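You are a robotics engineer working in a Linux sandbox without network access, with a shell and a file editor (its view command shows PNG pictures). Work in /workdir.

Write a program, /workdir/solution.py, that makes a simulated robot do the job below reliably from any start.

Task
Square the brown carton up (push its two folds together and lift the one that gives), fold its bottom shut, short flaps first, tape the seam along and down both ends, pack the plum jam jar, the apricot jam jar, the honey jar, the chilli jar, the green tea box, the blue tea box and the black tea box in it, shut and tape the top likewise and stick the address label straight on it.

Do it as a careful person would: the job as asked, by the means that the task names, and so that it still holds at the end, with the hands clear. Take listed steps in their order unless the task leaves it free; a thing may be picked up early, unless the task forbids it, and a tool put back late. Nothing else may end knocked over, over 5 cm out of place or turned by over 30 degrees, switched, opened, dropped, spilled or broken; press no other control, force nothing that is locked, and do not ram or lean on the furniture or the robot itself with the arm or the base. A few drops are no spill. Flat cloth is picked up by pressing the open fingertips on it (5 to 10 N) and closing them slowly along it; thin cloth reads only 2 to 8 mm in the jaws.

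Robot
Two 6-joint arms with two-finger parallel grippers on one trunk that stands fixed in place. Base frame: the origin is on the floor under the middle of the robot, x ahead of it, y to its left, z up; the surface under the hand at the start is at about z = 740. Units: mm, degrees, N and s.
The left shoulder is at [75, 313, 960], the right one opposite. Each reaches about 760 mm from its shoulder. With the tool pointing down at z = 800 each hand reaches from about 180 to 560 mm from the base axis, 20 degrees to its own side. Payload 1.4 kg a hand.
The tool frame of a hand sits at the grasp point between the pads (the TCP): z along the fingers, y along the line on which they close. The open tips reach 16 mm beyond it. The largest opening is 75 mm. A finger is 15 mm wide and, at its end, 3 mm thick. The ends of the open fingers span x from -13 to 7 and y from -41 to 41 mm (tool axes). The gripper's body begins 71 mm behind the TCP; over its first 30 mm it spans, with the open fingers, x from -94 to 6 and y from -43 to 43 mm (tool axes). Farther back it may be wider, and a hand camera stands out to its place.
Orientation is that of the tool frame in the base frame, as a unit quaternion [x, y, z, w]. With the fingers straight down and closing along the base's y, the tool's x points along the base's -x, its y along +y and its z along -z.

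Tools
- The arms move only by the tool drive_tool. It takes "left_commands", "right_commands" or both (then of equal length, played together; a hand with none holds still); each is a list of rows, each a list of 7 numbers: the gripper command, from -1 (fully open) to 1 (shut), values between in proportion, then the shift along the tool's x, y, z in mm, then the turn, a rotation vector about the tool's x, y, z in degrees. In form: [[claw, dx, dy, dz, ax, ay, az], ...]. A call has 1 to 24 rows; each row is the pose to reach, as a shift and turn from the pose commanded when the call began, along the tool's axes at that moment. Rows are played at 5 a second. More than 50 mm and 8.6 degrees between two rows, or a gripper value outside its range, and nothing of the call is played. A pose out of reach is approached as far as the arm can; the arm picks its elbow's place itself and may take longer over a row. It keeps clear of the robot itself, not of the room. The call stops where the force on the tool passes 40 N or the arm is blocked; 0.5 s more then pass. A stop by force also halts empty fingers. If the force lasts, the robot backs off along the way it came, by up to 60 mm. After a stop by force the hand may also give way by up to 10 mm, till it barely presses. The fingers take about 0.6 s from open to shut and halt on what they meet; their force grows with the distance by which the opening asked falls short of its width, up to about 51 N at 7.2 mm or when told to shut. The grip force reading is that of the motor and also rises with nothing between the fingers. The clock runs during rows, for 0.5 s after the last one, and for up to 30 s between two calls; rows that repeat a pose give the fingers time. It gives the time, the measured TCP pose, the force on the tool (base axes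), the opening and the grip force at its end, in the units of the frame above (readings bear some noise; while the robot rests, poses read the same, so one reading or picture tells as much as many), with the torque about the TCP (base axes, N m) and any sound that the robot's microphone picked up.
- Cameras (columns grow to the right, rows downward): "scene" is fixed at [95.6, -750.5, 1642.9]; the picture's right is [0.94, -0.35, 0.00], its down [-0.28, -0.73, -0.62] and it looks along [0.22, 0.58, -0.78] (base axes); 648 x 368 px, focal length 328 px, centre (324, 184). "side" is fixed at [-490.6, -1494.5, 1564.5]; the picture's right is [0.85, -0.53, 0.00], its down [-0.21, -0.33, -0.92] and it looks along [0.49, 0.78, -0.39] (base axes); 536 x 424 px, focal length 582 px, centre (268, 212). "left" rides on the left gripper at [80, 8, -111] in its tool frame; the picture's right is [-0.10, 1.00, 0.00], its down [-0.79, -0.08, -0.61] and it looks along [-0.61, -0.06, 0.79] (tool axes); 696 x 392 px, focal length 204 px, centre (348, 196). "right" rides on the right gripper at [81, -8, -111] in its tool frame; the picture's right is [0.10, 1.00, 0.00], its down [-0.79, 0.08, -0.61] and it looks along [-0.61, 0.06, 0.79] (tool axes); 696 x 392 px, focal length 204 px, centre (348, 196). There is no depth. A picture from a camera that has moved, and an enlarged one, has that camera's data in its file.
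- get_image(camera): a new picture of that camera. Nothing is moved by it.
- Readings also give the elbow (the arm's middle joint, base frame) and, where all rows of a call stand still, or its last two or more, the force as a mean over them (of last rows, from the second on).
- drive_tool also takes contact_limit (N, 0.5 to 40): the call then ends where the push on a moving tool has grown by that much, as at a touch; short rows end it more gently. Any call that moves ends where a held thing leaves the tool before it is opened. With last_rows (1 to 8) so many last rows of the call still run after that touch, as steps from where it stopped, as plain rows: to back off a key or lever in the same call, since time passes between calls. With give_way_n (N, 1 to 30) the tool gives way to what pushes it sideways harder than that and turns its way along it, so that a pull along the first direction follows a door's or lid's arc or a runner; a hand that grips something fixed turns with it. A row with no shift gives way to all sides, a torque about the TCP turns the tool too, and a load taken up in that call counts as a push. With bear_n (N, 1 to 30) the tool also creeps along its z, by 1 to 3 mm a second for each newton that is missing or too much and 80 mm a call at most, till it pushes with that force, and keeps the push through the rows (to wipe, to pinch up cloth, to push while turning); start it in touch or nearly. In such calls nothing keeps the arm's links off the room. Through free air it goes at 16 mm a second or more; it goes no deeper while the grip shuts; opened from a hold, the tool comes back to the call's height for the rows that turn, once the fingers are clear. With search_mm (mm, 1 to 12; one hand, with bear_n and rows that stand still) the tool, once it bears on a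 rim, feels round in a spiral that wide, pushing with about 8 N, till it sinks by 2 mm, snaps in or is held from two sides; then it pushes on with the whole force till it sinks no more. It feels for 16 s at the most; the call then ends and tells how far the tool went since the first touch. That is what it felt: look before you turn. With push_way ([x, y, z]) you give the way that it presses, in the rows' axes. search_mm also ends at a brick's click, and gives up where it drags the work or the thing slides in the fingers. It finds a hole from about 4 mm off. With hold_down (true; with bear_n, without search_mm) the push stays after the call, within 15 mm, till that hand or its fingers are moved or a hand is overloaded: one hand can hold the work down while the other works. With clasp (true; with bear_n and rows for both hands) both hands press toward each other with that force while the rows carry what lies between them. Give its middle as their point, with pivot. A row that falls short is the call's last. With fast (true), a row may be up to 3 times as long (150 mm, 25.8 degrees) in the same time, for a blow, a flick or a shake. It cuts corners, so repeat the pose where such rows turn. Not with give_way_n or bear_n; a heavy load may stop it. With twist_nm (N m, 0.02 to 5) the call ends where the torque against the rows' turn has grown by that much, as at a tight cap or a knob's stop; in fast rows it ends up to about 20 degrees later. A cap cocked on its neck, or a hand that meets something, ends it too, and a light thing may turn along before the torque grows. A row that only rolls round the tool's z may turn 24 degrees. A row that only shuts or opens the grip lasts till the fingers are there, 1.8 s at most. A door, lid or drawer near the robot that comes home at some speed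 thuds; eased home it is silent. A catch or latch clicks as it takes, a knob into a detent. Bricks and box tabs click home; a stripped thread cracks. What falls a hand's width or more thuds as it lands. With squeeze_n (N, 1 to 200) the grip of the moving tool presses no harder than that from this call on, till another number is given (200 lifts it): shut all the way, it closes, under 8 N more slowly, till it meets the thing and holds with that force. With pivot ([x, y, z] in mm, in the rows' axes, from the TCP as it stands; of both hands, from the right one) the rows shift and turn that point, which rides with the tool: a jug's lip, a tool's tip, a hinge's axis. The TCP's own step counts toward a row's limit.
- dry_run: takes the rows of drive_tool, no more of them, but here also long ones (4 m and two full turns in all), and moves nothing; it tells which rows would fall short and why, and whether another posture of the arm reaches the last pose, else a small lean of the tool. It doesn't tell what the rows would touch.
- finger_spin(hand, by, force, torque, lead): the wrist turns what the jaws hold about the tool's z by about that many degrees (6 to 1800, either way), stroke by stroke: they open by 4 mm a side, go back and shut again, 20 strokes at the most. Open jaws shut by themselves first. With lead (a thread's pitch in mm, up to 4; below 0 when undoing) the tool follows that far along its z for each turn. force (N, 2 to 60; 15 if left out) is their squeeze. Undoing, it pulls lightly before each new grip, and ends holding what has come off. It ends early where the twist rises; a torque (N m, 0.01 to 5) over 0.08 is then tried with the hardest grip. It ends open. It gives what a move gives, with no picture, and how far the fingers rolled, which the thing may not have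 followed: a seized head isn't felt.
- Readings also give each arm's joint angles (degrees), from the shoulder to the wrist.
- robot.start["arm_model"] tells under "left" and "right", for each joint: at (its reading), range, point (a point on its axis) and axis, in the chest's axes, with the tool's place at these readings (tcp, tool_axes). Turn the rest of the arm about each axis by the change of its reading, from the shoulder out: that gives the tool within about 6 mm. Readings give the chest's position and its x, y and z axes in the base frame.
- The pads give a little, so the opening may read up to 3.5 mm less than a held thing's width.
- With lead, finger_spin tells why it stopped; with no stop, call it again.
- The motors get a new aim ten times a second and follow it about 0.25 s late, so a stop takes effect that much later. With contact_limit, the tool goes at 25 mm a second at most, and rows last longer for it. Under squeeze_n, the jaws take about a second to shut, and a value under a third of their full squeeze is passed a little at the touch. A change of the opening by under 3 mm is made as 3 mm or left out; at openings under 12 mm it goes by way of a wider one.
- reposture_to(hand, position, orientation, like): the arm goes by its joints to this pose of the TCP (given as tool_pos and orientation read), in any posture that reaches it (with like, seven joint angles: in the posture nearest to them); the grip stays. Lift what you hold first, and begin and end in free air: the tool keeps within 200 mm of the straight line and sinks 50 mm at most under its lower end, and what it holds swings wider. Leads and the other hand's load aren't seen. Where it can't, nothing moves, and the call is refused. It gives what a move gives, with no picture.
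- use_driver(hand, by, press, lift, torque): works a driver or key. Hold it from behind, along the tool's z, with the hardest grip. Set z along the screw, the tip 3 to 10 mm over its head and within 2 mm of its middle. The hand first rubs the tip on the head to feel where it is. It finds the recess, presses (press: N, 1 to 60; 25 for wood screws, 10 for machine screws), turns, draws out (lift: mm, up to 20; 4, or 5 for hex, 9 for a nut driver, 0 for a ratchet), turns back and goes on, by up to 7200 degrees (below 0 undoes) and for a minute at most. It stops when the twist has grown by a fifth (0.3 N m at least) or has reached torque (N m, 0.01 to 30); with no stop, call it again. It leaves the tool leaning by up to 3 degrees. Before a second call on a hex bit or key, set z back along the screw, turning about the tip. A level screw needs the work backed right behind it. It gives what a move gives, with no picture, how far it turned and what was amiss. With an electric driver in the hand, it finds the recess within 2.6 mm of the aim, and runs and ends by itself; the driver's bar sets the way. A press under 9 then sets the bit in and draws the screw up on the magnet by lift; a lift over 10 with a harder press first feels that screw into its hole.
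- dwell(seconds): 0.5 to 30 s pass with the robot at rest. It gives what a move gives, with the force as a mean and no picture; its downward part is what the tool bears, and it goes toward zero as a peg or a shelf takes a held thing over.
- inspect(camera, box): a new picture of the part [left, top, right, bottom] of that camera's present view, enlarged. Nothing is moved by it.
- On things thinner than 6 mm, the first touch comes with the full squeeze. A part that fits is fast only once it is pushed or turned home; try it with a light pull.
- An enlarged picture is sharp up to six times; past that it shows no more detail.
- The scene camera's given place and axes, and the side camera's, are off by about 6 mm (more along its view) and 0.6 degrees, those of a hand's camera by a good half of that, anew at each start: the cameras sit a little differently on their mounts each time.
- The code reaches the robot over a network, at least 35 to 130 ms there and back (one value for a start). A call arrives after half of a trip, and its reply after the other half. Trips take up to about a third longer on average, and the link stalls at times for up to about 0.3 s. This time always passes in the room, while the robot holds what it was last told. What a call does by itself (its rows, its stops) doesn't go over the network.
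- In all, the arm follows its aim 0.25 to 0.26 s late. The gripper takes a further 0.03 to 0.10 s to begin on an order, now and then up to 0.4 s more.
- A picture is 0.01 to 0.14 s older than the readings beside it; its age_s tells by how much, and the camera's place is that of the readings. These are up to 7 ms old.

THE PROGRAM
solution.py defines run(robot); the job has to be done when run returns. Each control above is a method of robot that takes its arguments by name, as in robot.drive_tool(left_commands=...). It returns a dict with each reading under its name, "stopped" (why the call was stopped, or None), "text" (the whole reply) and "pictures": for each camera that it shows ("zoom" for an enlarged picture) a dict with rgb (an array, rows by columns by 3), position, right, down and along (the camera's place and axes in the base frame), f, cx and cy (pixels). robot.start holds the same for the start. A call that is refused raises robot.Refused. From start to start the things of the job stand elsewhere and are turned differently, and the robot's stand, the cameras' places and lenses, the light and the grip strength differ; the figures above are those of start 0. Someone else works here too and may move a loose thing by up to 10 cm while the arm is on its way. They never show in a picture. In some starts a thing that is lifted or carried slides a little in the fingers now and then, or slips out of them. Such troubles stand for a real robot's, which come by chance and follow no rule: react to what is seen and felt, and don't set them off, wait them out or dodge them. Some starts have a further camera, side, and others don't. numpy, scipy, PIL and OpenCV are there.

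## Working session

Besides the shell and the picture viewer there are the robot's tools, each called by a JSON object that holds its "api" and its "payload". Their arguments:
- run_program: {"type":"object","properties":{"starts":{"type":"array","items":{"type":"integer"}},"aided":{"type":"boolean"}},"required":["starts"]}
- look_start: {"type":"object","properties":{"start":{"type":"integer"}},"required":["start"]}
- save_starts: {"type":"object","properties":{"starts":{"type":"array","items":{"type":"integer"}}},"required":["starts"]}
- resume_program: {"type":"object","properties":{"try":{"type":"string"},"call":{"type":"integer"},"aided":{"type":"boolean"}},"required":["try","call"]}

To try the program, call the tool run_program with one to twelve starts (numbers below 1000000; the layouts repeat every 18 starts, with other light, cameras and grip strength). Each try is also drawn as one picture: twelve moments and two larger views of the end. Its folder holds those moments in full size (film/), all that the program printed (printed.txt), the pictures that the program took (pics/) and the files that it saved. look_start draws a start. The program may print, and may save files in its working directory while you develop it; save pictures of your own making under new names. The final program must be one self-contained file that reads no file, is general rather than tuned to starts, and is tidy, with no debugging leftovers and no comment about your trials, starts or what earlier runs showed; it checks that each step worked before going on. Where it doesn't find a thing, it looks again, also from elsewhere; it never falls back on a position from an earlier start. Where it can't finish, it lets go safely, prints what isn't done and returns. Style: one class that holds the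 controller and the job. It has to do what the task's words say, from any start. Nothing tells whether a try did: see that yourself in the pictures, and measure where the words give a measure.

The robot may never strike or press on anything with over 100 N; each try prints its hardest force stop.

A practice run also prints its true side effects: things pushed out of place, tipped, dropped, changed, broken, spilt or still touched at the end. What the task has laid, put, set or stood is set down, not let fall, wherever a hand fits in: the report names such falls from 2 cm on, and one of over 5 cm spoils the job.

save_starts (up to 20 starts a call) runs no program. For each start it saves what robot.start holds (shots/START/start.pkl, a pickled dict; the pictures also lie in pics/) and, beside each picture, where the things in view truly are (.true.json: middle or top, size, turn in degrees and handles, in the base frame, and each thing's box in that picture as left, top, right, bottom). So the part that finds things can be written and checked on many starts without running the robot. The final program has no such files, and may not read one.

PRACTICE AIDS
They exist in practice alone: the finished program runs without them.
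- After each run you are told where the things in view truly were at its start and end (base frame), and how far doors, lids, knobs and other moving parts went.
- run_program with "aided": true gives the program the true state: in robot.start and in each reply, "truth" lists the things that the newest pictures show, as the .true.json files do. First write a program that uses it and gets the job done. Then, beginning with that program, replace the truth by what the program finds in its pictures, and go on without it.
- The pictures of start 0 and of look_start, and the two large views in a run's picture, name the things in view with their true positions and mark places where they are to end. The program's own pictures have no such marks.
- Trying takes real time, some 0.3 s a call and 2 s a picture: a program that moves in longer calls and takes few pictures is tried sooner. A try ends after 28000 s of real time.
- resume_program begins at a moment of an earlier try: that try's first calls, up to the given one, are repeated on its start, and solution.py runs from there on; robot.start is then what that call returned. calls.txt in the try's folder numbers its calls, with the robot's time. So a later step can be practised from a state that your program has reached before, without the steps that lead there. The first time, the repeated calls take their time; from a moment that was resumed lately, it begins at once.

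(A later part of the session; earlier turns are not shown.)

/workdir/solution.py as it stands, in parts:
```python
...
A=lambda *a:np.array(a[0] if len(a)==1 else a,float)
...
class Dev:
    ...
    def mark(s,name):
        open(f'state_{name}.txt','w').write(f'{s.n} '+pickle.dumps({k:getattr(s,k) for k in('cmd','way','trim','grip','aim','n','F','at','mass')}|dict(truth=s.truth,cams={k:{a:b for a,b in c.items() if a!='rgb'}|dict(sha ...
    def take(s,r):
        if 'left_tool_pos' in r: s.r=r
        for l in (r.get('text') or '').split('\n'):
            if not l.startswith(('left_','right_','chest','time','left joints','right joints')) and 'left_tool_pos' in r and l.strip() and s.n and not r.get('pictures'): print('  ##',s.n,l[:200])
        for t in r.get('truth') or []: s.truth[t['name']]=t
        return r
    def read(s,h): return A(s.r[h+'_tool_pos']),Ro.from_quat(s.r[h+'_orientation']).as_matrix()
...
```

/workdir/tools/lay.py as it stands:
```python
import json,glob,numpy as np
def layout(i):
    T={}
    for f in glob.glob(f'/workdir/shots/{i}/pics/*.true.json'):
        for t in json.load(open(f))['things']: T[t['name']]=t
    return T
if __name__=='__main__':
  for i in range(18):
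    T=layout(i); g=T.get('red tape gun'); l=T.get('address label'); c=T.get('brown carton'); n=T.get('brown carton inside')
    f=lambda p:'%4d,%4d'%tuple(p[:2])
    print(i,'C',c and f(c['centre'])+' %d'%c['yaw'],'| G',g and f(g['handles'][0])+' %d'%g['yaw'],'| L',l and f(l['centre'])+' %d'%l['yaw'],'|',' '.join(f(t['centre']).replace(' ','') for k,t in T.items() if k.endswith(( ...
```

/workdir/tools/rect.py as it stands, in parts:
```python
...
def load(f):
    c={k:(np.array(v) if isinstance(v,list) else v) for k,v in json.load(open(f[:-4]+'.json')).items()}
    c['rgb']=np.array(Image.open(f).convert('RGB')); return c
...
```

View /workdir/view/a.png

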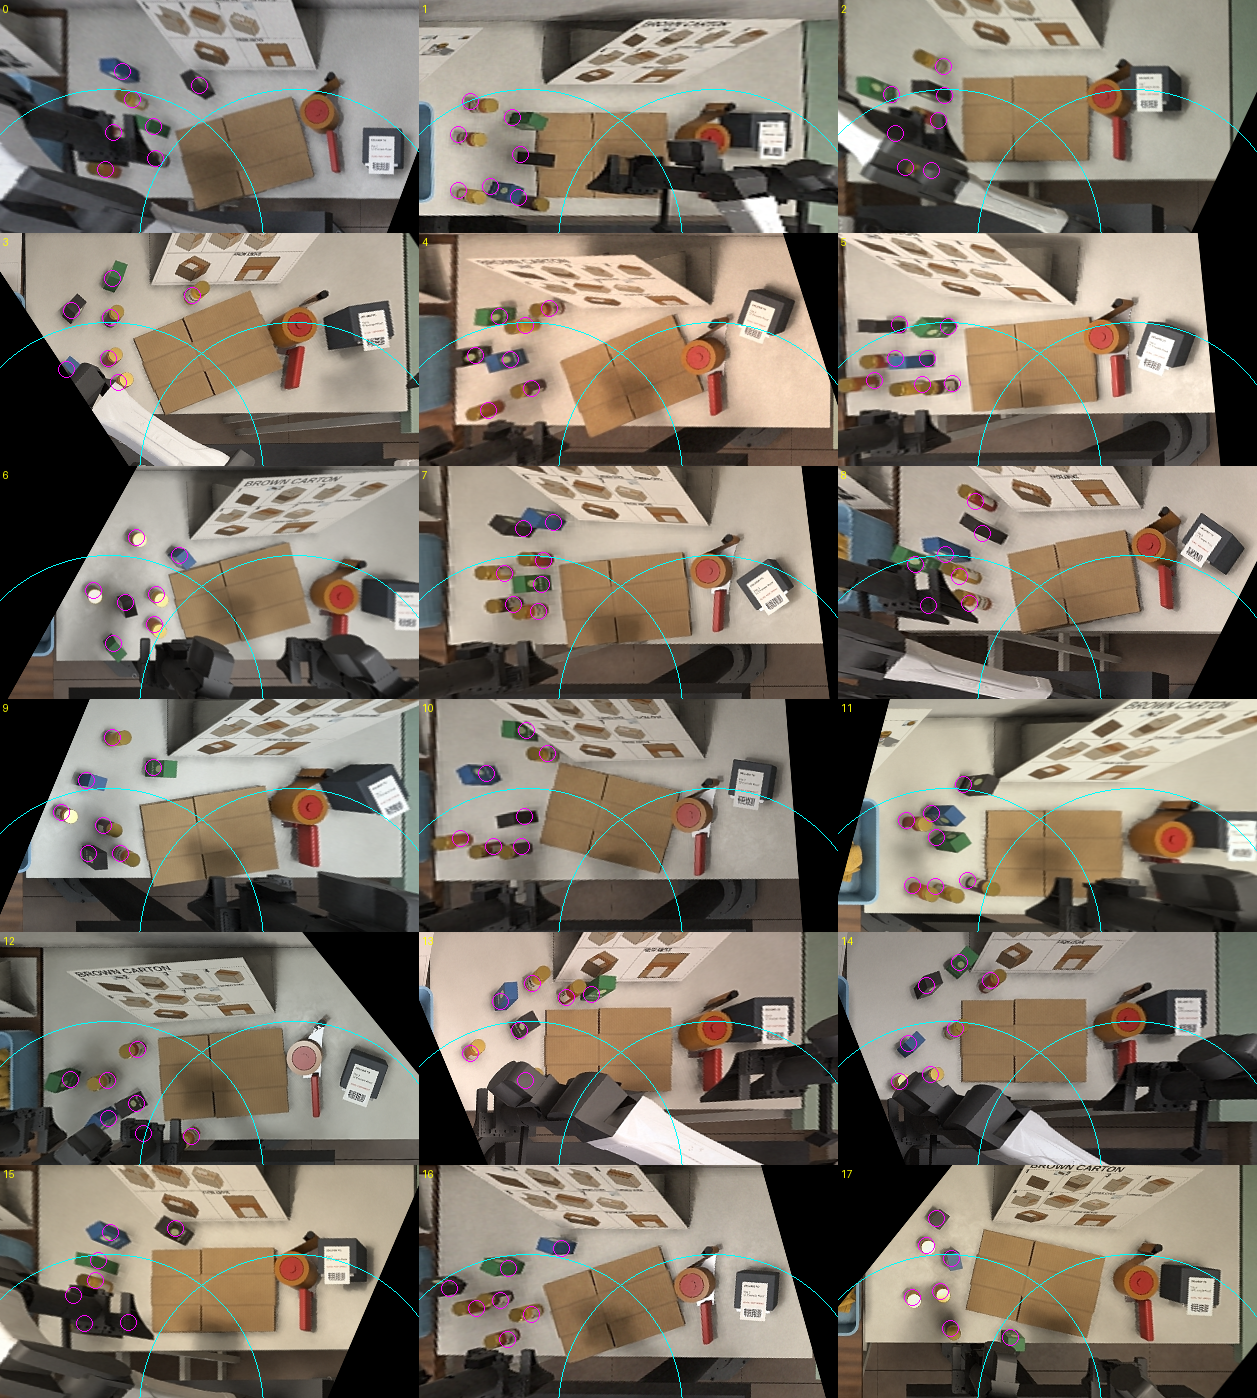

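```bash
cd /workdir && df -h . | tail -1 && mkdir -p src && cat > src/a_geometry.py <<'E'
"""Make up a carton, pack seven goods in it, tape it shut and label it.

Units are mm, degrees, N and s. Poses are planned in a frame that the hand
cameras measure; the arms' readings are calibrated against it at the start.
"""
from collections import namedtuple
from itertools import product
from types import SimpleNamespace

import cv2
import numpy as np
from scipy.optimize import least_squares
from scipy.spatial.transform import Rotation

# ---------------------------------------------------------------- geometry

X, Y, Z = np.eye(3)
TABLE = 740.0
OPEN, SHUT = 75.0, 0.0

# A place of the tool: position, axes, opening (None keeps it) and the force that it is to exert.
Pose = namedtuple("Pose", "p R grip force", defaults=(None, np.zeros(3)))
# A block: middle, axes and half sizes.
Block = namedtuple("Block", "p R half")


def vec(*values):
    return np.array(values, float)


def sin(angle):
    return np.sin(np.radians(angle))


def cos(angle):
    return np.cos(np.radians(angle))


def length(v):
    return np.linalg.norm(v, axis=-1)


def unit(v):
    return v / np.maximum(length(v), 1e-9)[..., None]


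def heading(v):
    return np.degrees(np.arctan2(v[..., 1], v[..., 0]))


def level(angle):
    """The level direction with that heading."""
    return np.stack([cos(angle), sin(angle), np.zeros_like(angle, float)], -1)


def wrap(angle, period=360):
    return (angle + period / 2) % period - period / 2


def rot(axis, angle):
    return Rotation.from_rotvec(unit(axis) * np.radians(angle)[..., None]).as_matrix()


def rotvec(R):
    return Rotation.from_matrix(R).as_rotvec(degrees=True)


def frame(z, x):
    """Axes with the given z, and x as near as can be to the given one."""
    z = unit(z)
    x = unit(x - z * np.sum(z * x, -1, keepdims=True))
    return np.stack([x, np.cross(z, x), np.broadcast_to(z, x.shape)], -1)


def leaning(toward, angle, x=None):
    """A tool that points down, its wrist leant toward a level direction."""
    return frame(-Z * cos(angle) - toward * sin(angle), toward if x is None else x)


def between(a, b, t):
    turn = Rotation.from_rotvec(rotvec(a.R.T @ b.R) * t, degrees=True).as_matrix()
    return Pose(a.p + (b.p - a.p) * t, a.R @ turn, b.grip, a.force + (b.force - a.force) * t)


def moved(pose, shift, **changes):
    return pose._replace(**{"p": pose.p + shift, "force": np.zeros(3), **changes})


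def backed(pose, distance, **changes):
    """The pose drawn back along its fingers."""
    return moved(pose, -pose.R[:, 2] * distance, **changes)


def touching(point, R, grip=SHUT, force=0.0, normal=Z, span=0.0):
    """The pose in which the fingertips bear on the plane through a point and push into it."""
    corners = vec(*product((-6, 7), (-3 - span / 2, 3 + span / 2), (0,))) @ R.T
    return Pose(point - 16 * R[:, 2] - normal * (corners @ normal).min(), R, grip, -normal * force)


CUBE = vec(*product((-1, 1), repeat=3))


def corners(block, grow=0.0):
    return block.p + (CUBE * (block.half + grow)) @ block.R.T


def cylinder(radius, low, high, sides=16):
    ring = level(np.arange(sides) * 360 / sides) * radius
    return np.vstack([ring + Z * low, ring + Z * high])


def gap(balls, block):
    """Distance of balls (x, y, z, radius) from a block, negative inside."""
    out = abs((balls[..., :3] - block.p) @ block.R) - block.half
    return length(np.maximum(out, 0)) + np.minimum(out.max(-1), 0) - balls[..., 3]


# ---------------------------------------------------------------- the arms

LOW = vec(-148, -88, 22, -88, 2, -118)
HIGH = vec(173, 118, 162, 88, 178, 118)
WRIST_TO_TCP = vec(43.9, 0, 166.3)
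STIFFNESS = vec(80, 80, 80, 11, 10.5, 10)       # N m per radian
FRICTION = vec(.34, .88, .82, .75, .8, .7)      # by this a joint trails its command
PLAY = vec(-.13, 0, 0, -.06, -.15, -.22)        # by this a link trails its motor
SAG = vec(0, .45, .6, .5, -.5, 0)               # of the links, per unit of gravity load
DROOP = vec(0, 0, -.3, -.2, .5, 0)              # of the motors, likewise
PLATFORM = Block(vec(0, 0, 420), np.eye(3), vec(150, 420, 420))
MAST = Block(vec(-60, 0, 1200), np.eye(3), vec(60, 60, 600))


def shoulder(side):
    """side is 1 for the right arm and -1 for the left."""
    return vec(60, -300 * side, 960)


def forward(side, q):
    """Tool position, tool axes and the chain (shoulder, elbow, bend, wrist, wrist centre)."""
    upper, fore, pitch = np.moveaxis(np.cumsum(q[..., 1:4], -1), -1, 0)
    out = level(side * q[..., 0])

    def along(angle):
        return out * sin(angle)[..., None] + Z * cos(angle)[..., None]

    top = shoulder(side) + 20 * out
    elbow = top + 264 * along(upper)
    bend = elbow + 60 * along(fore - 90) + 40 * along(fore)
    wrist = bend + 205 * along(fore)
    centre = wrist + 73.9 * along(pitch)
    angles = np.stack([side * q[..., 0], pitch, side * (q[..., 4] - 90)], -1)
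    R = Rotation.from_euler("ZYX", angles, degrees=True).as_matrix() @ rot(Z, side * q[..., 5])
    return centre + R @ WRIST_TO_TCP, R, (top, elbow, bend, wrist, centre)


def inverse(side, p, R):
    centre = p - R @ WRIST_TO_TCP - shoulder(side)
    swing = heading(centre)
    L = rot(Z, -swing) @ R
    pitch = np.degrees(np.arctan2(L[..., 0, 2], L[..., 2, 2])) % 360
    out = length(centre[..., :2]) - 20 - 73.9 * sin(pitch)
    up = centre[..., 2] - 73.9 * cos(pitch)
    fore = np.hypot(60, 245)
    knee = np.degrees(np.arccos(np.clip((out ** 2 + up ** 2 - 264 ** 2 - fore ** 2) / (528 * fore), -1, 1)))
    q2 = np.degrees(np.arctan2(out, up) - np.arctan2(fore * sin(knee), 264 + fore * cos(knee)))
    q3 = knee + np.degrees(np.arctan2(60, 245))
    q5 = 90 - side * np.degrees(np.arcsin(np.clip(L[..., 1, 2], -1, 1)))
    q6 = side * np.degrees(np.arctan2(L[..., 1, 0], L[..., 1, 1]))
    return np.stack([side * swing, q2, q3, pitch - q2 - q3, q5, q6], -1)


def slack(q):
    """Degrees left to the nearest joint limit."""
    return np.minimum(q - LOW, HIGH - q).min(-1)


def gravity(q):
    """The arm's own weight on each joint, in the units of SAG and DROOP."""
    upper, fore, pitch = np.moveaxis(np.cumsum(q[..., 1:4], -1), -1, 0)
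    hand = 1.2 * sin(pitch) * (74 + 60 * sin(q[..., 4]))
    elbow = 1.8 * (245 * sin(fore) - 60 * cos(fore)) + hand
    none = np.zeros_like(hand)
    return np.stack([none, (792 * sin(upper) + elbow) / 1000, elbow / 1000, hand / 200,
                     cos(pitch) * cos(q[..., 4]), none], -1)


def yielding(side, q, force, point):
    """By how much each soft joint gives when the tool exerts a force at a point of its own."""
    p, R, _ = forward(side, q + np.vstack([np.zeros(6), np.eye(6) * .01]))
    work = (p + R @ point) @ force / 1000
    return np.degrees((work[1:] - work[0]) / np.radians(.01) / STIFFNESS)


def hand_balls(side, width):
    """The hand in its tool frame, as convex groups of balls: two fingers, body, motor, camera."""
    finger = vec(*[(x, r, z, r) for z, r, xs in ((13, 2.5, (-4, 5)), (0, 4, (-12, -4, 3)),
                                                 (-20, 7, (-26, -13, 0)), (-40, 10, (-48, -25, -3)),
                                                 (-58, 13, (-80, -55, -30, -6))) for x in xs])
    finger[:, 1] += width / 2
    body = vec(*[(x, y, -82, 14) for x in (-80, -56, -32, -8) for y in (-29, 0, 29)])
    motor = vec(*[(-44, 0, z, 29) for z in (-114, -140, -166)])
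    camera = vec((10, 0, -125, 8), (35, 0, -125, 8), (58, -5 * side, -125, 8), (81, -8 * side, -120, 16))
    return [finger, finger * (1, -1, 1, 1), body, motor, camera]


E
cat > src/c_motion.py <<'E'
class Packer:
    """The controller of both arms, their cameras, and the job."""

    def __init__(self, robot):
        self.robot = robot
        self.reply = robot.start
        self.random = np.random.default_rng(0)
        self.left, self.right = self.new_arm("left", -1), self.new_arm("right", 1)
        self.arms = (self.left, self.right)
        self.heard = []
        self.white = {}         # the table's colour as each camera shows it
        self.edge = 160.0       # x of the table's near edge, at its nearest until it is seen
        self.carton = None
        self.gun = None
        self.feeder = None
        self.goods = []

    # ------------------------------------------------------------ arm control

    def new_arm(self, name, side):
        """errors: offsets of the joints (6), of the base (3) and of the camera's mount (3 + 3)."""
        arm = SimpleNamespace(name=name, side=side, errors=np.zeros(15), way=np.zeros(6), trim=np.zeros(6))
        self.carry(arm)
        arm.command = self.reading(arm)._replace(grip=min(self.width(arm), OPEN))
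        arm.aim = self.pose(arm)._replace(grip=arm.command.grip)
        return arm

    @staticmethod
    def carry(arm, balls=np.zeros((0, 4)), weight=0.0, centre=np.zeros(3), point=vec(0, 0, 16)):
        """Tell an arm what it holds: its outline, its weight and where that acts, and its working point."""
        arm.cargo, arm.weight, arm.centre, arm.point = balls, weight, centre, point

    def other(self, arm):
        return self.right if arm is self.left else self.left

    def width(self, arm):
        return self.reply[arm.name + "_gripper_width"]

    def reading(self, arm):
        return Pose(vec(*self.reply[arm.name + "_tool_pos"]),
                    Rotation.from_quat(self.reply[arm.name + "_orientation"]).as_matrix())

    def joints(self, arm):
        return inverse(arm.side, *self.reading(arm)[:2])

    @staticmethod
    def true_pose(arm, q):
        p, R, _ = forward(arm.side, q + arm.errors[:6] + SAG * gravity(q))
        return Pose(p + arm.errors[6:9], R)

    def pose(self, arm):
        return self.true_pose(arm, self.joints(arm) + PLAY * arm.way)

    @staticmethod
    def exact(arm, p, R):
        """The joint readings for true poses, whether within the limits or not."""
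        q = inverse(arm.side, p - arm.errors[6:9], R) - arm.errors[:6]
        return q - SAG * gravity(q)

    def solve(self, arm, pose):
        """The joint readings that come nearest to a true pose."""
        q = self.exact(arm, pose.p, pose.R)
        if slack(q) > 2:
            return q

        def miss(x):
            got = self.true_pose(arm, x)
            return np.r_[got.p - pose.p, 1.5 * rotvec(got.R @ pose.R.T)]

        return least_squares(miss, np.clip(q, LOW + 2.1, HIGH - 2.1), bounds=(LOW + 2, HIGH - 2), xtol=1e-4).x

    def reachable(self, arm, pose, spare=6):
        """The pose, its wrist leant toward the shoulder as far as reach demands."""
        across = np.cross((pose.p - shoulder(arm.side)) * (1, 1, 0), Z)
        axes = rot(across, np.arange(0., 62, 2)) @ pose.R
        room = np.minimum(slack(self.exact(arm, pose.p, axes)), spare)
        return pose._replace(R=axes[room.argmax()])

    @staticmethod
    def order(arm, q, force):
        """The pose to command so that the soft joints come to q and the tool exerts a force."""
        q = (q + arm.way * (FRICTION - PLAY) + DROOP * gravity(q) + arm.trim
             + yielding(arm.side, q, force, arm.point) + yielding(arm.side, q, Z * arm.weight, arm.centre))
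        return Pose(*forward(arm.side, np.clip(q, LOW + (.5, .5, -4, .5, .5, .5), HIGH - (.5, .5, -4, .5, .5, .5)))[:2])

    def call(self, control, **arguments):
        try:
            reply = getattr(self.robot, control)(**arguments)
        except self.robot.Refused as refusal:
            raise RuntimeError(f"{control} was refused: {refusal}")
        if "left_tool_pos" in reply:
            self.reply = reply
        self.heard += [line for line in reply["text"].splitlines() if line.startswith("heard")]
        return reply

    def send(self, orders, **options):
        """Play (arm, commanded poses) pairs together. Raises if a call ends before its last row."""
        rows = [[] for _ in orders]
        for k in range(len(orders[0][1])):
            spans = [(poses[k - 1] if k else arm.command, poses[k]) for arm, poses in orders]
            parts = int(max(max(length(b.p - a.p) / 49, length(rotvec(a.R.T @ b.R)) / 8.4) for a, b in spans)) + 1
            for row, (a, b) in zip(rows, spans):
                row += [between(a, b, (i + 1) / parts) for i in range(parts)]
        for first in range(0, len(rows[0]), 24):
            for (arm, _), row in zip(orders, rows):
                p, R = arm.command[:2]
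                options[arm.name + "_commands"] = [
                    np.r_[1 - 2 * to.grip / OPEN, R.T @ (to.p - p), rotvec(R.T @ to.R)].tolist()
                    for to in row[first:first + 24]]
                arm.command = row[first:first + 24][-1]
            reply = self.call("drive_tool", **options)
            short = [line for line in reply["text"].splitlines() if "out of reach" in line or "would meet" in line]
            if reply["stopped"] or short:
                for arm, _ in orders:
                    arm.command = self.reading(arm)._replace(grip=arm.command.grip)
                    arm.aim = self.pose(arm)._replace(grip=arm.command.grip)
                raise RuntimeError(reply["stopped"] or short[0])

    def go(self, left=None, right=None, step=30, turn=6, hold=0, settle=0):
        """Move either hand or both along straight lines through true poses."""
        paths = [(arm, [arm.aim] + ([way] if isinstance(way, Pose) else list(way)))
                 for arm, way in zip(self.arms, (left, right)) if way is not None]
        stations = [[] for _ in paths]
        for k in range(1, len(paths[0][1])):
            for _, way in paths:
                if way[k].grip is None:
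                    way[k] = way[k]._replace(grip=way[k - 1].grip)
            spans = [way[k - 1:k + 1] for _, way in paths]
            parts = int(max(max(length(b.p - a.p) / step, length(rotvec(a.R.T @ b.R)) / turn,
                                length(b.force - a.force) / 2) for a, b in spans) - 1e-6) + 1
            for row, (a, b) in zip(stations, spans):
                row += [between(a, b, (i + 1) / parts) for i in range(parts)]
        orders = []
        for (arm, way), row in zip(paths, stations):
            arm.trim, last, poses = np.zeros(6), self.solve(arm, arm.aim), []
            for pose in row:
                q = self.solve(arm, pose)
                moves = abs(q - last) > .08
                arm.way, last = np.where(moves, np.sign(q - last), arm.way), np.where(moves, q, last)
                poses.append(self.order(arm, q, pose.force)._replace(grip=pose.grip))
            arm.aim = way[-1]
            orders.append((arm, poses + poses[-1:] * hold))
        self.send(orders)
        for _ in range(settle):
            self.settle(*[arm for arm, _ in paths])

    def drive(self, arm, way, **options):
        self.go(**{arm.name: way}, **options)

    def settle(self, *arms):
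        """Take out what the joints' friction has left of the way to the aim."""
        orders = []
        for arm in arms:
            q = self.solve(arm, arm.aim)
            now, goal = self.pose(arm), self.true_pose(arm, q)
            if length(now.p - goal.p) > 2.5 or length(rotvec(now.R.T @ goal.R)) > 1:
                error = q - self.joints(arm) - PLAY * arm.way
                moves = abs(error) > (.15, .25, .25, .3, .3, .5)
                arm.way, arm.trim = np.where(moves, np.sign(error), arm.way), arm.trim + .8 * error * moves
                orders.append((arm, [self.order(arm, q, arm.aim.force)._replace(grip=arm.aim.grip)] * 2))
        if orders:
            self.send(orders)

    def jaws(self, arm, width, squeeze=200):
        """Work the fingers alone and give their opening once they are at rest."""
        arm.aim = arm.aim._replace(grip=width)
        for _ in range(4):
            before = self.width(arm)
            self.send([(arm, [arm.command._replace(grip=width)])], squeeze_n=squeeze)
            if abs(self.width(arm) - before) < 1 or abs(self.width(arm) - width) < 1:
                break
        return self.width(arm)

    def wait(self, seconds):
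        self.call("dwell", seconds=seconds)

    # ------------------------------------------------------------ keeping clear

    def outline(self, arm, q, width):
        """The arm at N sets of joint readings, as convex groups of balls, each (N, count, 4)."""
        p, R, chain = forward(arm.side, q + arm.errors[:6])
        p = p + arm.errors[6:9]
        top, elbow, bend, wrist, centre = (point + arm.errors[6:9] for point in chain)
        hand = hand_balls(arm.side, width) + ([arm.cargo] if len(arm.cargo) else [])
        groups = [(p[:, None] + balls[:, :3] @ R.transpose(0, 2, 1), balls[:, 3]) for balls in hand]
        out = np.cross(unit(centre - wrist), level(arm.side * q[:, 0] + 90))
        for a, b, radius, count in ((centre + 50 * out, centre + 70 * out, 38, 2), (wrist, centre, 30, 3),
                                    (bend, wrist, 36, 5), (elbow, bend, 42, 2), (top, elbow, 35, 5)):
            groups.append((a[:, None] + (b - a)[:, None] * np.linspace(0, 1, count)[:, None], radius))
        return [np.dstack([points, np.broadcast_to(radius, points.shape[:2])]) for points, radius in groups]

    def clearance(self, arm, q, width, blocks, partner=True):
        """The least room at N sets of joint readings: to the table, the blocks and the robot itself."""
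        groups = self.outline(arm, q, width)
        balls, front = np.hstack(groups), np.hstack(groups[:-3])
        room = [balls[..., 2] - balls[..., 3] - TABLE, gap(front, PLATFORM) - 20, gap(front, MAST) - 40]
        room += [gap(balls, block) for block in blocks]
        room.append(self.apart(front, groups[-1]) - 5)
        if partner:
            other = self.other(arm)
            theirs = np.hstack(self.outline(other, self.joints(other)[None], other.aim.grip))
            room.append(self.apart(balls[:, ::2], theirs[:, ::2]) - 55)
        return np.hstack(room).min(1)

    @staticmethod
    def apart(a, b):
        distance = length(a[:, :, None, :3] - b[:, None, :, :3]) - a[:, :, None, 3] - b[:, None, :, 3]
        return distance.min(2)

    def route(self, arm, goal, width, margin=25):
        """Joint readings that lead from the arm's aim to a goal and keep clear of everything."""
        start, blocks = self.solve(arm, arm.aim), self.obstacles()
        ends = self.clearance(arm, np.array([start, goal]), width, blocks)

        def densely(stops):
            return np.vstack([np.linspace(a, b, int(abs((b - a) * (1.6, 1.6, 1.3, 1, 1, .7)).max() / 6) + 2)[1:]
                              for a, b in zip(stops, stops[1:])])

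        def excess(path):
            from_ends = abs(path[:, None] - (start, goal)).max(2)
            need = np.minimum((ends - 2 + .7 * np.maximum(from_ends - 3, 0)).min(1), margin)
            return np.maximum(need - self.clearance(arm, path, width, blocks), 0).sum()

        def raised(q, height):
            p, R = self.true_pose(arm, q)[:2]
            return self.solve(arm, self.reachable(arm, Pose(p + Z * max(height - p[2], 10), R)))

        options = [[]]
        for height in (900, 970, 1030, 1090):
            a, b = raised(start, height), raised(goal, height)
            options += [[a], [b], [a, b]]
        tried = []
        for attempt in range(300):
            if attempt < len(options):
                stops = options[attempt]
            else:
                stops = min(tried, key=lambda entry: entry[0])[1] or [(start + goal) / 2]
                stops = stops if len(stops) > 2 or attempt % 3 else [stops[0], (stops[0] + stops[-1]) / 2, stops[-1]]
                stops = [np.clip(q + self.random.normal(0, 9, 6), LOW + 5, HIGH - 5) for q in stops]
            path = densely([start, *stops, goal])
            tried.append((excess(path), stops, path))
            if tried[-1][0] == 0:
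                return path
        worst, _, path = min(tried, key=lambda entry: entry[0])
        if worst > 30:
            raise RuntimeError(f"the {arm.name} hand finds no free way")
        return path

    def move(self, arm, pose, step=45, hold=0, settle=0):
        """Take a hand to a pose by a way that keeps clear of everything."""
        grip = arm.aim.grip if pose.grip is None else pose.grip
        path = self.route(arm, self.solve(arm, pose), max(grip, arm.aim.grip, self.width(arm)))
        way = [self.true_pose(arm, q)._replace(grip=grip) for q in path[:-1]]
        self.drive(arm, way + [pose], step=step, turn=8, hold=hold, settle=settle)

    def rest_pose(self, arm):
        p = shoulder(arm.side) + (235, -20 * arm.side, 60)
        return self.reachable(arm, Pose(p, leaning(-X, 10)))

    def rest(self, *arms):
        for arm in arms:
            if length(arm.aim.p - self.rest_pose(arm).p) > 30:
                self.move(arm, self.rest_pose(arm))

E
cat > src/d_views.py <<'E'
    # ------------------------------------------------------------ taking pictures

    def viewpoints(self, arm, target, distance, count=1, steep=50, spread=False):
        """Poses from which the hand camera shows a target clear of the fingers.

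        A single one lies near the arm's present posture; several lie far from each other, in
        the eye's place or, with spread, in the joints.
        """
        n = 1500
        rise = self.random.uniform(steep, 90, n)
        gaze = -level(self.random.uniform(0, 360, n)) * cos(rise)[:, None] - Z * sin(rise)[:, None]
        eye = target - gaze * distance * self.random.uniform(.9, 1.1, (n, 1))
        R = frame(gaze, level(self.random.uniform(0, 360, n))) @ frame(vec(-sin(12), 0, cos(12)), X).T
        p = eye - R @ vec(81, -8 * arm.side, -111)
        q = self.exact(arm, p, R)
        keep = np.flatnonzero(slack(q) > 8)
        keep = keep[self.clearance(arm, q[keep], SHUT, self.obstacles()) > 35] if len(keep) else keep
        if not len(keep):
            raise RuntimeError(f"the {arm.name} hand finds no place to look from")
        here = self.solve(arm, arm.aim)
        chosen = [keep[length(q[keep] - here).argmin()]]
        place = q * (1, 1, 1, 1.5, 1.5, .8) if spread else eye
        while len(chosen) < count:
            chosen.append(keep[length(place[keep, None] - place[chosen]).min(1).argmax()])
        tour = chosen[:1]
        for _ in chosen[1:]:
            tour.append(min(set(chosen) - set(tour), key=lambda k: abs(q[k] - q[tour[-1]]).max(), default=tour[0]))
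        return [Pose(p[k], R[k]) for k in tour]

    def photo(self, arm, around=None):
        """A picture of a hand camera, enlarged round the given points if any."""
        view = self.view(arm, self.robot.start["pictures"][arm.name] if arm.name not in self.lens else None) if False else None
E
sed -n '/^def main/,$p' runs/008_start15/solution.py | head -5; python3 - <<'E'
import pickle
s=pickle.load(open('/workdir/shots/15/start.pkl','rb'))
print(s.keys()); print({k:v for k,v in s['pictures']['left'].items() if k!='rgb'}); print(s['text'][:900])
E
cat runs/059_start15/pics/514_zoom.json; cat runs/059_start15/pics/513_right.json; tail -5 runs/059_start15/calls.txt | cut -c1-200
```

```text
/dev/vda        252G  2.4G   79G   3% /
dict_keys(['stopped', 'text', 'time', 'left_tool_pos', 'left_orientation', 'left_wrist_force', 'left_moment', 'left_gripper_width', 'left_grip_force', 'left_joint angles', 'left_elbow', 'right_tool_pos', 'right_orientation', 'right_wrist_force', 'right_moment', 'right_gripper_width', 'right_grip_force', 'right_joint angles', 'right_elbow', 'chest position', 'chest axes', 'pictures', 'arm_model'])
{'position': array([ 211.8,  312.5, 1090.8]), 'right': array([ 0.112 ,  0.9936, -0.0134]), 'down': array([ 0.7863, -0.0803,  0.6126]), 'along': array([ 0.6076, -0.0791, -0.7903]), 'f': 204.2, 'cx': 348.0, 'cy': 196.0, 'age_s': 0.045}
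time: 0.0
left_tool_pos: [292.6, 301.8, 979.8]
left_orientation: [0.007, 1.0, -0.007, 0.0]
left_wrist_force: [0.1, 0.0, -0.5]
left_moment: [0.01, -0.01, -0.01]
left_gripper_width: 74.9
left_grip_force: 0.1
left_joint angles: [-0.7, 0.9, 0.0, 103.8, 75.3, 89.2, -1.5]
left_elbow: [84.1, 300.1, 1223.9]
right_tool_pos: [270.1, -26.3, 982.1]
right_orientation: [-0.009, 1.0, 0.001, 0.004]
right_wrist_force: [-0.4, 1.2, -0.3]
right_moment: [0.01, 0.02, 0.02]
right_gripper_width: 74.9
right_grip_force: 0.0
right_joint angles: [47.3, 22.4, 0.0, 77.1, 80.1, 90.3, 46.4]
right_elbow: [142.1, -211.2, 1204.1]
chest position: [0.2, 0.0, 960.0]
chest axes: [[1.0, 0.0, 0.0], [0.0, 1.0, 0.0], [0.0, 0.0, 1.0]]
{"position": [616.2, -199.1, 944.9], "right": [-0.5954, -0.8017, 0.0529], "down": [-0.6363, 0.5107, 0.5783], "along": [-0.4907, 0.3106, -0.8142], "f": 727.7, "cx": 408.6, "cy": 117.6, "age_s": 0.042}{"position": [615.9, -199.1, 944.8], "right": [-0.5951, -0.8017, 0.0562], "down": [-0.6342, 0.5114, 0.5799], "along": [-0.4936, 0.3095, -0.8128], "f": 204.2, "cx": 348.0, "cy": 196.0, "age_s": 0.025}453 851.3 s drive_tool
454 853.4 s drive_tool
455 854.8 s drive_tool
456 854.8 s get_image
457 854.9 s inspect
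```

```bash
cd /workdir && python3 - <<'E'
s=open('src/d_views.py').read()
s=s[:s.index('    def photo')]
s=s.replace("vec(-sin(12), 0, cos(12))","vec(-sin(17), 0, cos(17))").replace("p = eye - R @ vec(81, -8 * arm.side, -111)","p = eye - R @ arm.camera.p")
s+='''    def aim_camera(self, view):
        """Set a view's place and axes from its joint readings and the arm's calibration."""
        arm = view.arm
        p, R = self.true_pose(arm, view.q)[:2]
        view.p = p + R @ (arm.camera.p + arm.errors[9:12])
        view.R = R @ Rotation.from_rotvec(arm.errors[12:], degrees=True).as_matrix() @ arm.camera.R
        return view

    def photo(self, arm, around=None):
        """A picture of a hand camera, enlarged round the given points if any."""
        lens = self.robot.start["pictures"][arm.name]
        if around is None:
            picture = self.call("get_image", camera=arm.name)["pictures"][arm.name]
        else:
            size = vec(*lens["rgb"].shape[1::-1])
            whole = SimpleNamespace(arm=arm, q=self.joints(arm), f=lens["f"], middle=vec(lens["cx"], lens["cy"]))
            seen = np.clip(project(self.aim_camera(whole), around), 0, size)
            half = size / 2 * np.clip((np.ptp(seen, axis=0) / size).max(), .25, 1)
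            middle = np.clip((seen.min(0) + seen.max(0)) / 2, half, size - half)
            box = [int(value) for value in (*(middle - half), *(middle + half))]
            picture = self.call("inspect", camera=arm.name, box=box)["pictures"]["zoom"]
        R = camera_axes(picture) @ arm.camera.R.T
        q = inverse(arm.side, picture["position"] - R @ arm.camera.p, R) + PLAY * arm.way
        view = SimpleNamespace(arm=arm, q=q, rgb=picture["rgb"], f=picture["f"],
                               middle=vec(picture["cx"], picture["cy"]))
        view.robot = [(each, self.joints(each), self.width(each)) for each in self.arms]
        return self.aim_camera(view)

    def photos(self, arm, target, distance, count=1, around=None, **options):
        views = []
        for pose in self.viewpoints(arm, target, distance, count, **options):
            self.move(arm, pose._replace(grip=SHUT), hold=2)
            views.append(self.photo(arm, around))
        return views

    def obstacles(self):
        """What stands round the table, and what is known to be on it."""
        axes = np.eye(3)
        blocks = [Block(vec(self.edge + 510, -50, 873), rot(Y, 33), vec(5, 290, 162)),
                  Block(vec(self.edge + 720, 0, 1000), axes, vec(100, 1000, 600)),
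                  Block(vec(500, 850, 740), axes, vec(400, 220, 140)),
                  Block(vec(500, -900, 740), axes, vec(400, 220, 100))]
        if self.carton is None:
            return blocks + [Block(vec(500, 0, TABLE), axes, vec(350, 700, 75))]
        return blocks

'''
open('src/d_views.py','w').write(s)
s=open('src/c_motion.py').read()
s=s.replace('''        self.carry(arm)
''','''        self.carry(arm)
        (p, R), picture = self.reading(arm)[:2], self.robot.start["pictures"][name]
        arm.camera = Pose(R.T @ (picture["position"] - p), R.T @ camera_axes(picture))
''')
open('src/c_motion.py','w').write(s)
open('src/b_image.py','w').write('''# ---------------------------------------------------------------- pictures

def camera_axes(picture):
    return frame(vec(*picture["along"]), vec(*picture["right"]))


def project(view, points):
    local = (points - view.p) @ view.R
    return view.middle + view.f * local[..., :2] / np.maximum(local[..., 2:], 5)


''')
E
cat > src/dev.py <<'E'

# ================= development harness (not part of the final program)
import pickle, traceback
np.set_printoptions(precision=1, suppress=True, linewidth=200)
class Dev(Packer):
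    def __init__(s, robot, state=None):
        s.n = 0; s.truth = {}; s.shots = []; s.loud = True
        if state:
            d = pickle.loads(bytes.fromhex(state)); s.__dict__.update(d); s.robot = robot; s.reply = robot.start; s.shots = []
        else: super().__init__(robot)
        s.note(robot.start)
    def note(s, r):
        for t in r.get('truth') or []: s.truth[t['name']] = t
    def call(s, control, **kw):
        s.n += 1; r = super().call(control, **kw); s.note(r)
        if control in ('drive_tool', 'dwell', 'reposture_to'):
            for l in r['text'].split('\n'):
                if l.strip() and not l.startswith(('left_', 'right_', 'chest', 'time', 'left joints', 'right joints')) and l.replace('heard:', '').replace('rip', '').strip(', '): print('  ##', s.n, l[:200])
        return r
    def photo(s, arm, around=None):
        v = super().photo(arm, around)
        s.shots.append(dict(n=s.n, hand=arm.name, q=v.q, f=v.f, middle=v.middle, robot=[(a.name, q, w) for a, q, w in v.robot], errors=[a.errors.copy() for a in s.arms], tag=getattr(s, 'tag', ''),
                            truth={k: {a: t[a] for a in ('centre', 'top', 'yaw', 'tilt', 'now', 'handles') if a in t} for k, t in s.truth.items()}, fresh=[t['name'] for t in s.reply.get('truth') or []],
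                            carton=s.carton and dict(vars(s.carton)), edge=s.edge))
        return v
    def mark(s, name):
        d = {k: v for k, v in vars(s).items() if k not in ('robot', 'reply', 'shots')}
        open(f'state_{name}.txt', 'w').write(f'{s.n} ' + pickle.dumps(d).hex())
    def save(s):
        pickle.dump(dict(shots=s.shots, camera=[tuple(a.camera[:2]) for a in s.arms], truth=s.truth), open('shots.pkl', 'wb'))
    def show(s, tag='', arms=None):
        for a in arms or s.arms:
            p, R = s.pose(a)[:2]
            print(f"[{s.n}] {tag} t={s.reply['time']:.0f} {a.name[0]} p={p} e={p - a.aim.p} r={rotvec(R @ a.aim.R.T)} F={vec(*s.reply[a.name + '_wrist_force'])} w={s.width(a)} q={s.joints(a).round().astype(int)}")
def run(robot):
    d = Dev(robot, globals().get('STATE'))
    try: main(d)
    except Exception: print(traceback.format_exc()[-1500:]); d.show('FAIL')
    d.save(); print(' ' * 2500)
E
cat > src/mk.sh <<'E'
#!/bin/bash
# mk.sh final | mk.sh MAINFILE [run state]
cd /workdir; cat src/[a-k]_*.py > solution.py
if [ "$1" = final ]; then cat src/z_run.py >> solution.py; exit; fi
cat src/dev.py >> solution.py
if [ -n "$2" ]; then f=$(ls runs/$2*/state_$3.txt); echo "STATE='$(cut -d' ' -f2 $f)'" >> solution.py; echo "resume $(dirname $f) call $(cut -d' ' -f1 $f)"; fi
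cat $1 >> solution.py
E
chmod +x src/mk.sh
cat > /tmp/m.py <<'E'
def main(d):
    L,R=d.arms
    for a in (R,L): d.move(a,d.rest_pose(a)._replace(grip=SHUT),hold=2)
    d.tag='rest'; d.photo(L); d.photo(R)
    t=d.truth['brown carton inside']; v=level(t['yaw']+90.); u=np.cross(Z,v); O=vec(*t['top'])+44.6*v; C=O-85*u; C[2]=750
    d.edge=O[0]-200
    for a in (R,L):
        d.tag='cal'; d.photos(a,C,290,12,spread=True,steep=48); d.show('cal',[a])
        d.tag='survey'
        if a is R: d.photos(a,vec(d.edge+220,-430,760),360,3,steep=55)
        else: d.photos(a,vec(d.edge+230,330,760),380,5,steep=50)
        d.rest(a)
    d.show('end')
E
cat > tools/fake.py <<'E'
"""offline stand-in robot: perfect tracking, blank pictures"""
import sys,pickle,numpy as np; sys.path.insert(0,'/workdir'); sys.path.insert(0,'/workdir/tools')
from solution import *
from lay import layout
class Fake:
    class Refused(Exception): pass
    def __init__(s,i):
        s.start=dict(pickle.load(open(f'/workdir/shots/{i}/start.pkl','rb'))); s.start['truth']=list(layout(i).values()); s.r=dict(s.start); s.r['truth']=[]; s.t=0
        s.mount={}
        for h in('left','right'):
            R=Rotation.from_quat(s.r[h+'_orientation']).as_matrix(); c=s.start['pictures'][h]; s.mount[h]=(R.T@(c['position']-s.r[h+'_tool_pos']),R.T@camera_axes(c))
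    def drive_tool(s,**kw):
        s.r=dict(s.r); s.r['text']=''
        for h in('left','right'):
            if h+'_commands' in kw:
                rows=kw[h+'_commands']; assert len(rows)<=24; row=rows[-1]; R=Rotation.from_quat(s.r[h+'_orientation'])
                s.r[h+'_tool_pos']=s.r[h+'_tool_pos']+R.apply(row[1:4]); s.r[h+'_orientation']=(R*Rotation.from_rotvec(row[4:],degrees=True)).as_quat(); s.r[h+'_gripper_width']=(1-row[0])*37.5
        s.t+=len(rows)*.2+.6; s.r['time']=s.t; return s.r
    def dwell(s,seconds): s.t+=seconds; s.r['text']=''; return s.r
    def pic(s,h):
        R=Rotation.from_quat(s.r[h+'_orientation']).as_matrix(); c=dict(s.start['pictures'][h]); A=R@s.mount[h][1]
        c.update(position=s.r[h+'_tool_pos']+R@s.mount[h][0],right=A[:,0],down=A[:,1],along=A[:,2]); return c
    def get_image(s,camera): return dict(s.r,pictures={camera:s.pic(camera)})
    def inspect(s,camera,box): return dict(s.r,pictures={'zoom':s.pic(camera)})
E
src/mk.sh /tmp/m.py && cd /tmp && cat > /tmp/t1.py <<'E'
import sys; sys.path.insert(0,'/workdir/tools')
from fake import *
import time
for i in (0,3,14,15):
    t=time.time(); r=Fake(i); d=Dev(r); main(d); print(i,time.time()-t)
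print(np.array([s['q'] for s in d.shots]).round())
E
python3 /tmp/t1.py
```

```text
[29] cal t=54 r p=[ 282.5 -139.3  892.1] e=[ 0.4 -1.   2.7] r=[ 0.7 -1.3 -0.6] F=[-0.2 -0.5 -0.6] w=0.0 q=[ 59 -12 147  25 115 -96]
[64] cal t=121 l p=[281.3 -74.2 891.3] e=[-0.8  1.5 -6.7] r=[ 1.3 -0.8 -0.6] F=[ 0.6  0.6 -0.2] w=0.0 q=[  74   21  113   23  116 -105]
[77] end t=147 l p=[ 294.9  321.4 1020.4] e=[-0.1  1.4  0.4] r=[ 1.  -0.9 -0.9] F=[ 0.6  0.6 -0.2] w=0.0 q=[ -4  -8 101  75  90  -5]
[77] end t=147 r p=[ 300.5 -321.8 1027.7] e=[ 5.5 -1.8  7.7] r=[-1.1 -2.5  0.9] F=[-0.2 -0.5 -0.6] w=0.0 q=[ -4  -8 100  75  90  -5]
0 0.9103274345397949
[29] cal t=47 r p=[371.4 -78.3 902.2] e=[-0.  -0.1  4.6] r=[-0.1 -1.4  0.4] F=[-0.3  0.  -0.3] w=0.0 q=[  47    1  136    7  103 -103]
[64] cal t=115 l p=[333.   -1.5 896. ] e=[-0.6  0.2  5.9] r=[-0.  -1.3 -0.4] F=[0.  0.2 0.3] w=0.0 q=[  68   19  123   13  132 -103]
[77] end t=141 l p=[ 288.6  320.9 1020.5] e=[-6.4  0.9  0.5] r=[ 0.9  0.6 -0.9] F=[0.  0.2 0.3] w=0.0 q=[ -4  -8 101  77  90  -5]
[77] end t=141 r p=[ 288.6 -320.9 1020.5] e=[-6.4 -0.9  0.5] r=[-0.9  0.6  0.9] F=[-0.3  0.  -0.3] w=0.0 q=[ -4  -8 101  77  90  -5]
3 0.7265331745147705
[29] cal t=48 r p=[429.6 -15.9 888.6] e=[-0.6  0.3  4. ] r=[-0.3 -1.4  0.4] F=[-0.5 -0.1  0.1] w=0.0 q=[ 32  17 122   1  90 101]
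[62] cal t=112 l p=[467.9   6.4 913.7] e=[ 0.4 -0.6 -2.9] r=[ 0.9 -0.1  0.5] F=[0.  1.2 0.8] w=0.0 q=[ 36  45  56  69 105  95]
[74] end t=139 l p=[ 294.3  318.5 1027.5] e=[-0.7 -1.5  7.5] r=[-0.8 -1.2  0.9] F=[0.  1.2 0.8] w=0.0 q=[ -5  -8 100  77  88  -4]
[74] end t=139 r p=[ 294.9 -320.3 1020.4] e=[-0.1 -0.3  0.4] r=[-0.7 -0.9 -0.5] F=[-0.5 -0.1  0.1] w=0.0 q=[ -4  -8 101  75  90  -4]
14 0.7087342739105225
[29] cal t=47 r p=[356.   65.5 880.2] e=[-0.1  2.9 -0.1] r=[-1.5 -0.5  1.1] F=[-0.4  1.2 -0.3] w=0.0 q=[  70   56   65   76  138 -107]
[61] cal t=103 l p=[332.    2.7 895.8] e=[-0.6  0.2  5.9] r=[-0.  -1.3 -0.4] F=[ 0.1  0.  -0.5] w=0.0 q=[  68   19  125   12  132 -103]
[74] end t=129 l p=[ 294.9  321.4 1020.4] e=[-0.1  1.4  0.4] r=[ 1.  -0.9 -0.9] F=[ 0.1  0.  -0.5] w=0.0 q=[ -4  -8 101  75  90  -5]
[74] end t=129 r p=[ 288.7 -318.  1020.4] e=[-6.3  2.   0.4] r=[ 0.9  0.4 -0.9] F=[-0.4  1.2 -0.3] w=0.0 q=[ -5  -8 101  77  88  -4]
15 0.6683187484741211
[[  -5.   -8.  100.   77.   89.   -5.]
 [  -5.   -8.  101.   75.   88.   -5.]
 [  21.   31.   79.   53.   68.   14.]
 [   9.   62.   42.   80.   50.   27.]
 [   2.   37.   98.   34.   41.   57.]
 [  29.    3.  139.   -3.   88.  100.]
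 [  32.   22.  101.   35.   94.   87.]
 [   6.   49.   71.   66.   51.  108.]
 [  42.   44.   54.   76.  106.  103.]
 [  59.   36.   81.   52.  124.   -4.]
 [  46.   59.   39.   79.  102.  -36.]
 [  35.   23.   94.   43.   82.  -82.]
 [  48.    2.  135.    7.  103. -102.]
 [  70.   56.   65.   76.  138. -107.]
 [  24.   32.   88.   72.  133. -102.]
 [ -25.   25.   72.   74.   76.  -62.]
 [   6.   17.   81.   72.  113.   -7.]
 [  26.   28.   89.   40.   70.   15.]
 [   9.   62.   43.   79.   46.   27.]
 [  49.   56.   38.   76.  114.   57.]
 [  17.   52.   60.   68.   61.  108.]
 [  45.   23.   91.   46.  106.  101.]
 [  12.   20.  112.   26.   57.  107.]
 [  16.   15.  140.  -18.   62.   92.]
 [  58.   39.   84.   41.  120.  -23.]
 [  26.   41.   62.   66.   68.  -46.]
 [  60.   60.   48.   76.  119.  -80.]
 [  40.   21.   97.   41.   86. -102.]
 [  68.   19.  125.   12.  132. -103.]
 [  46.   15.  136.   29.  148.  -87.]
 [  30.    5.   99.   67.  121.  -56.]
 [ -11.   -7.  105.   59.   81.  -22.]
 [ -49.   34.   82.   79.   45.  105.]
 [ -16.   21.   73.   76.   80.  110.]]
```

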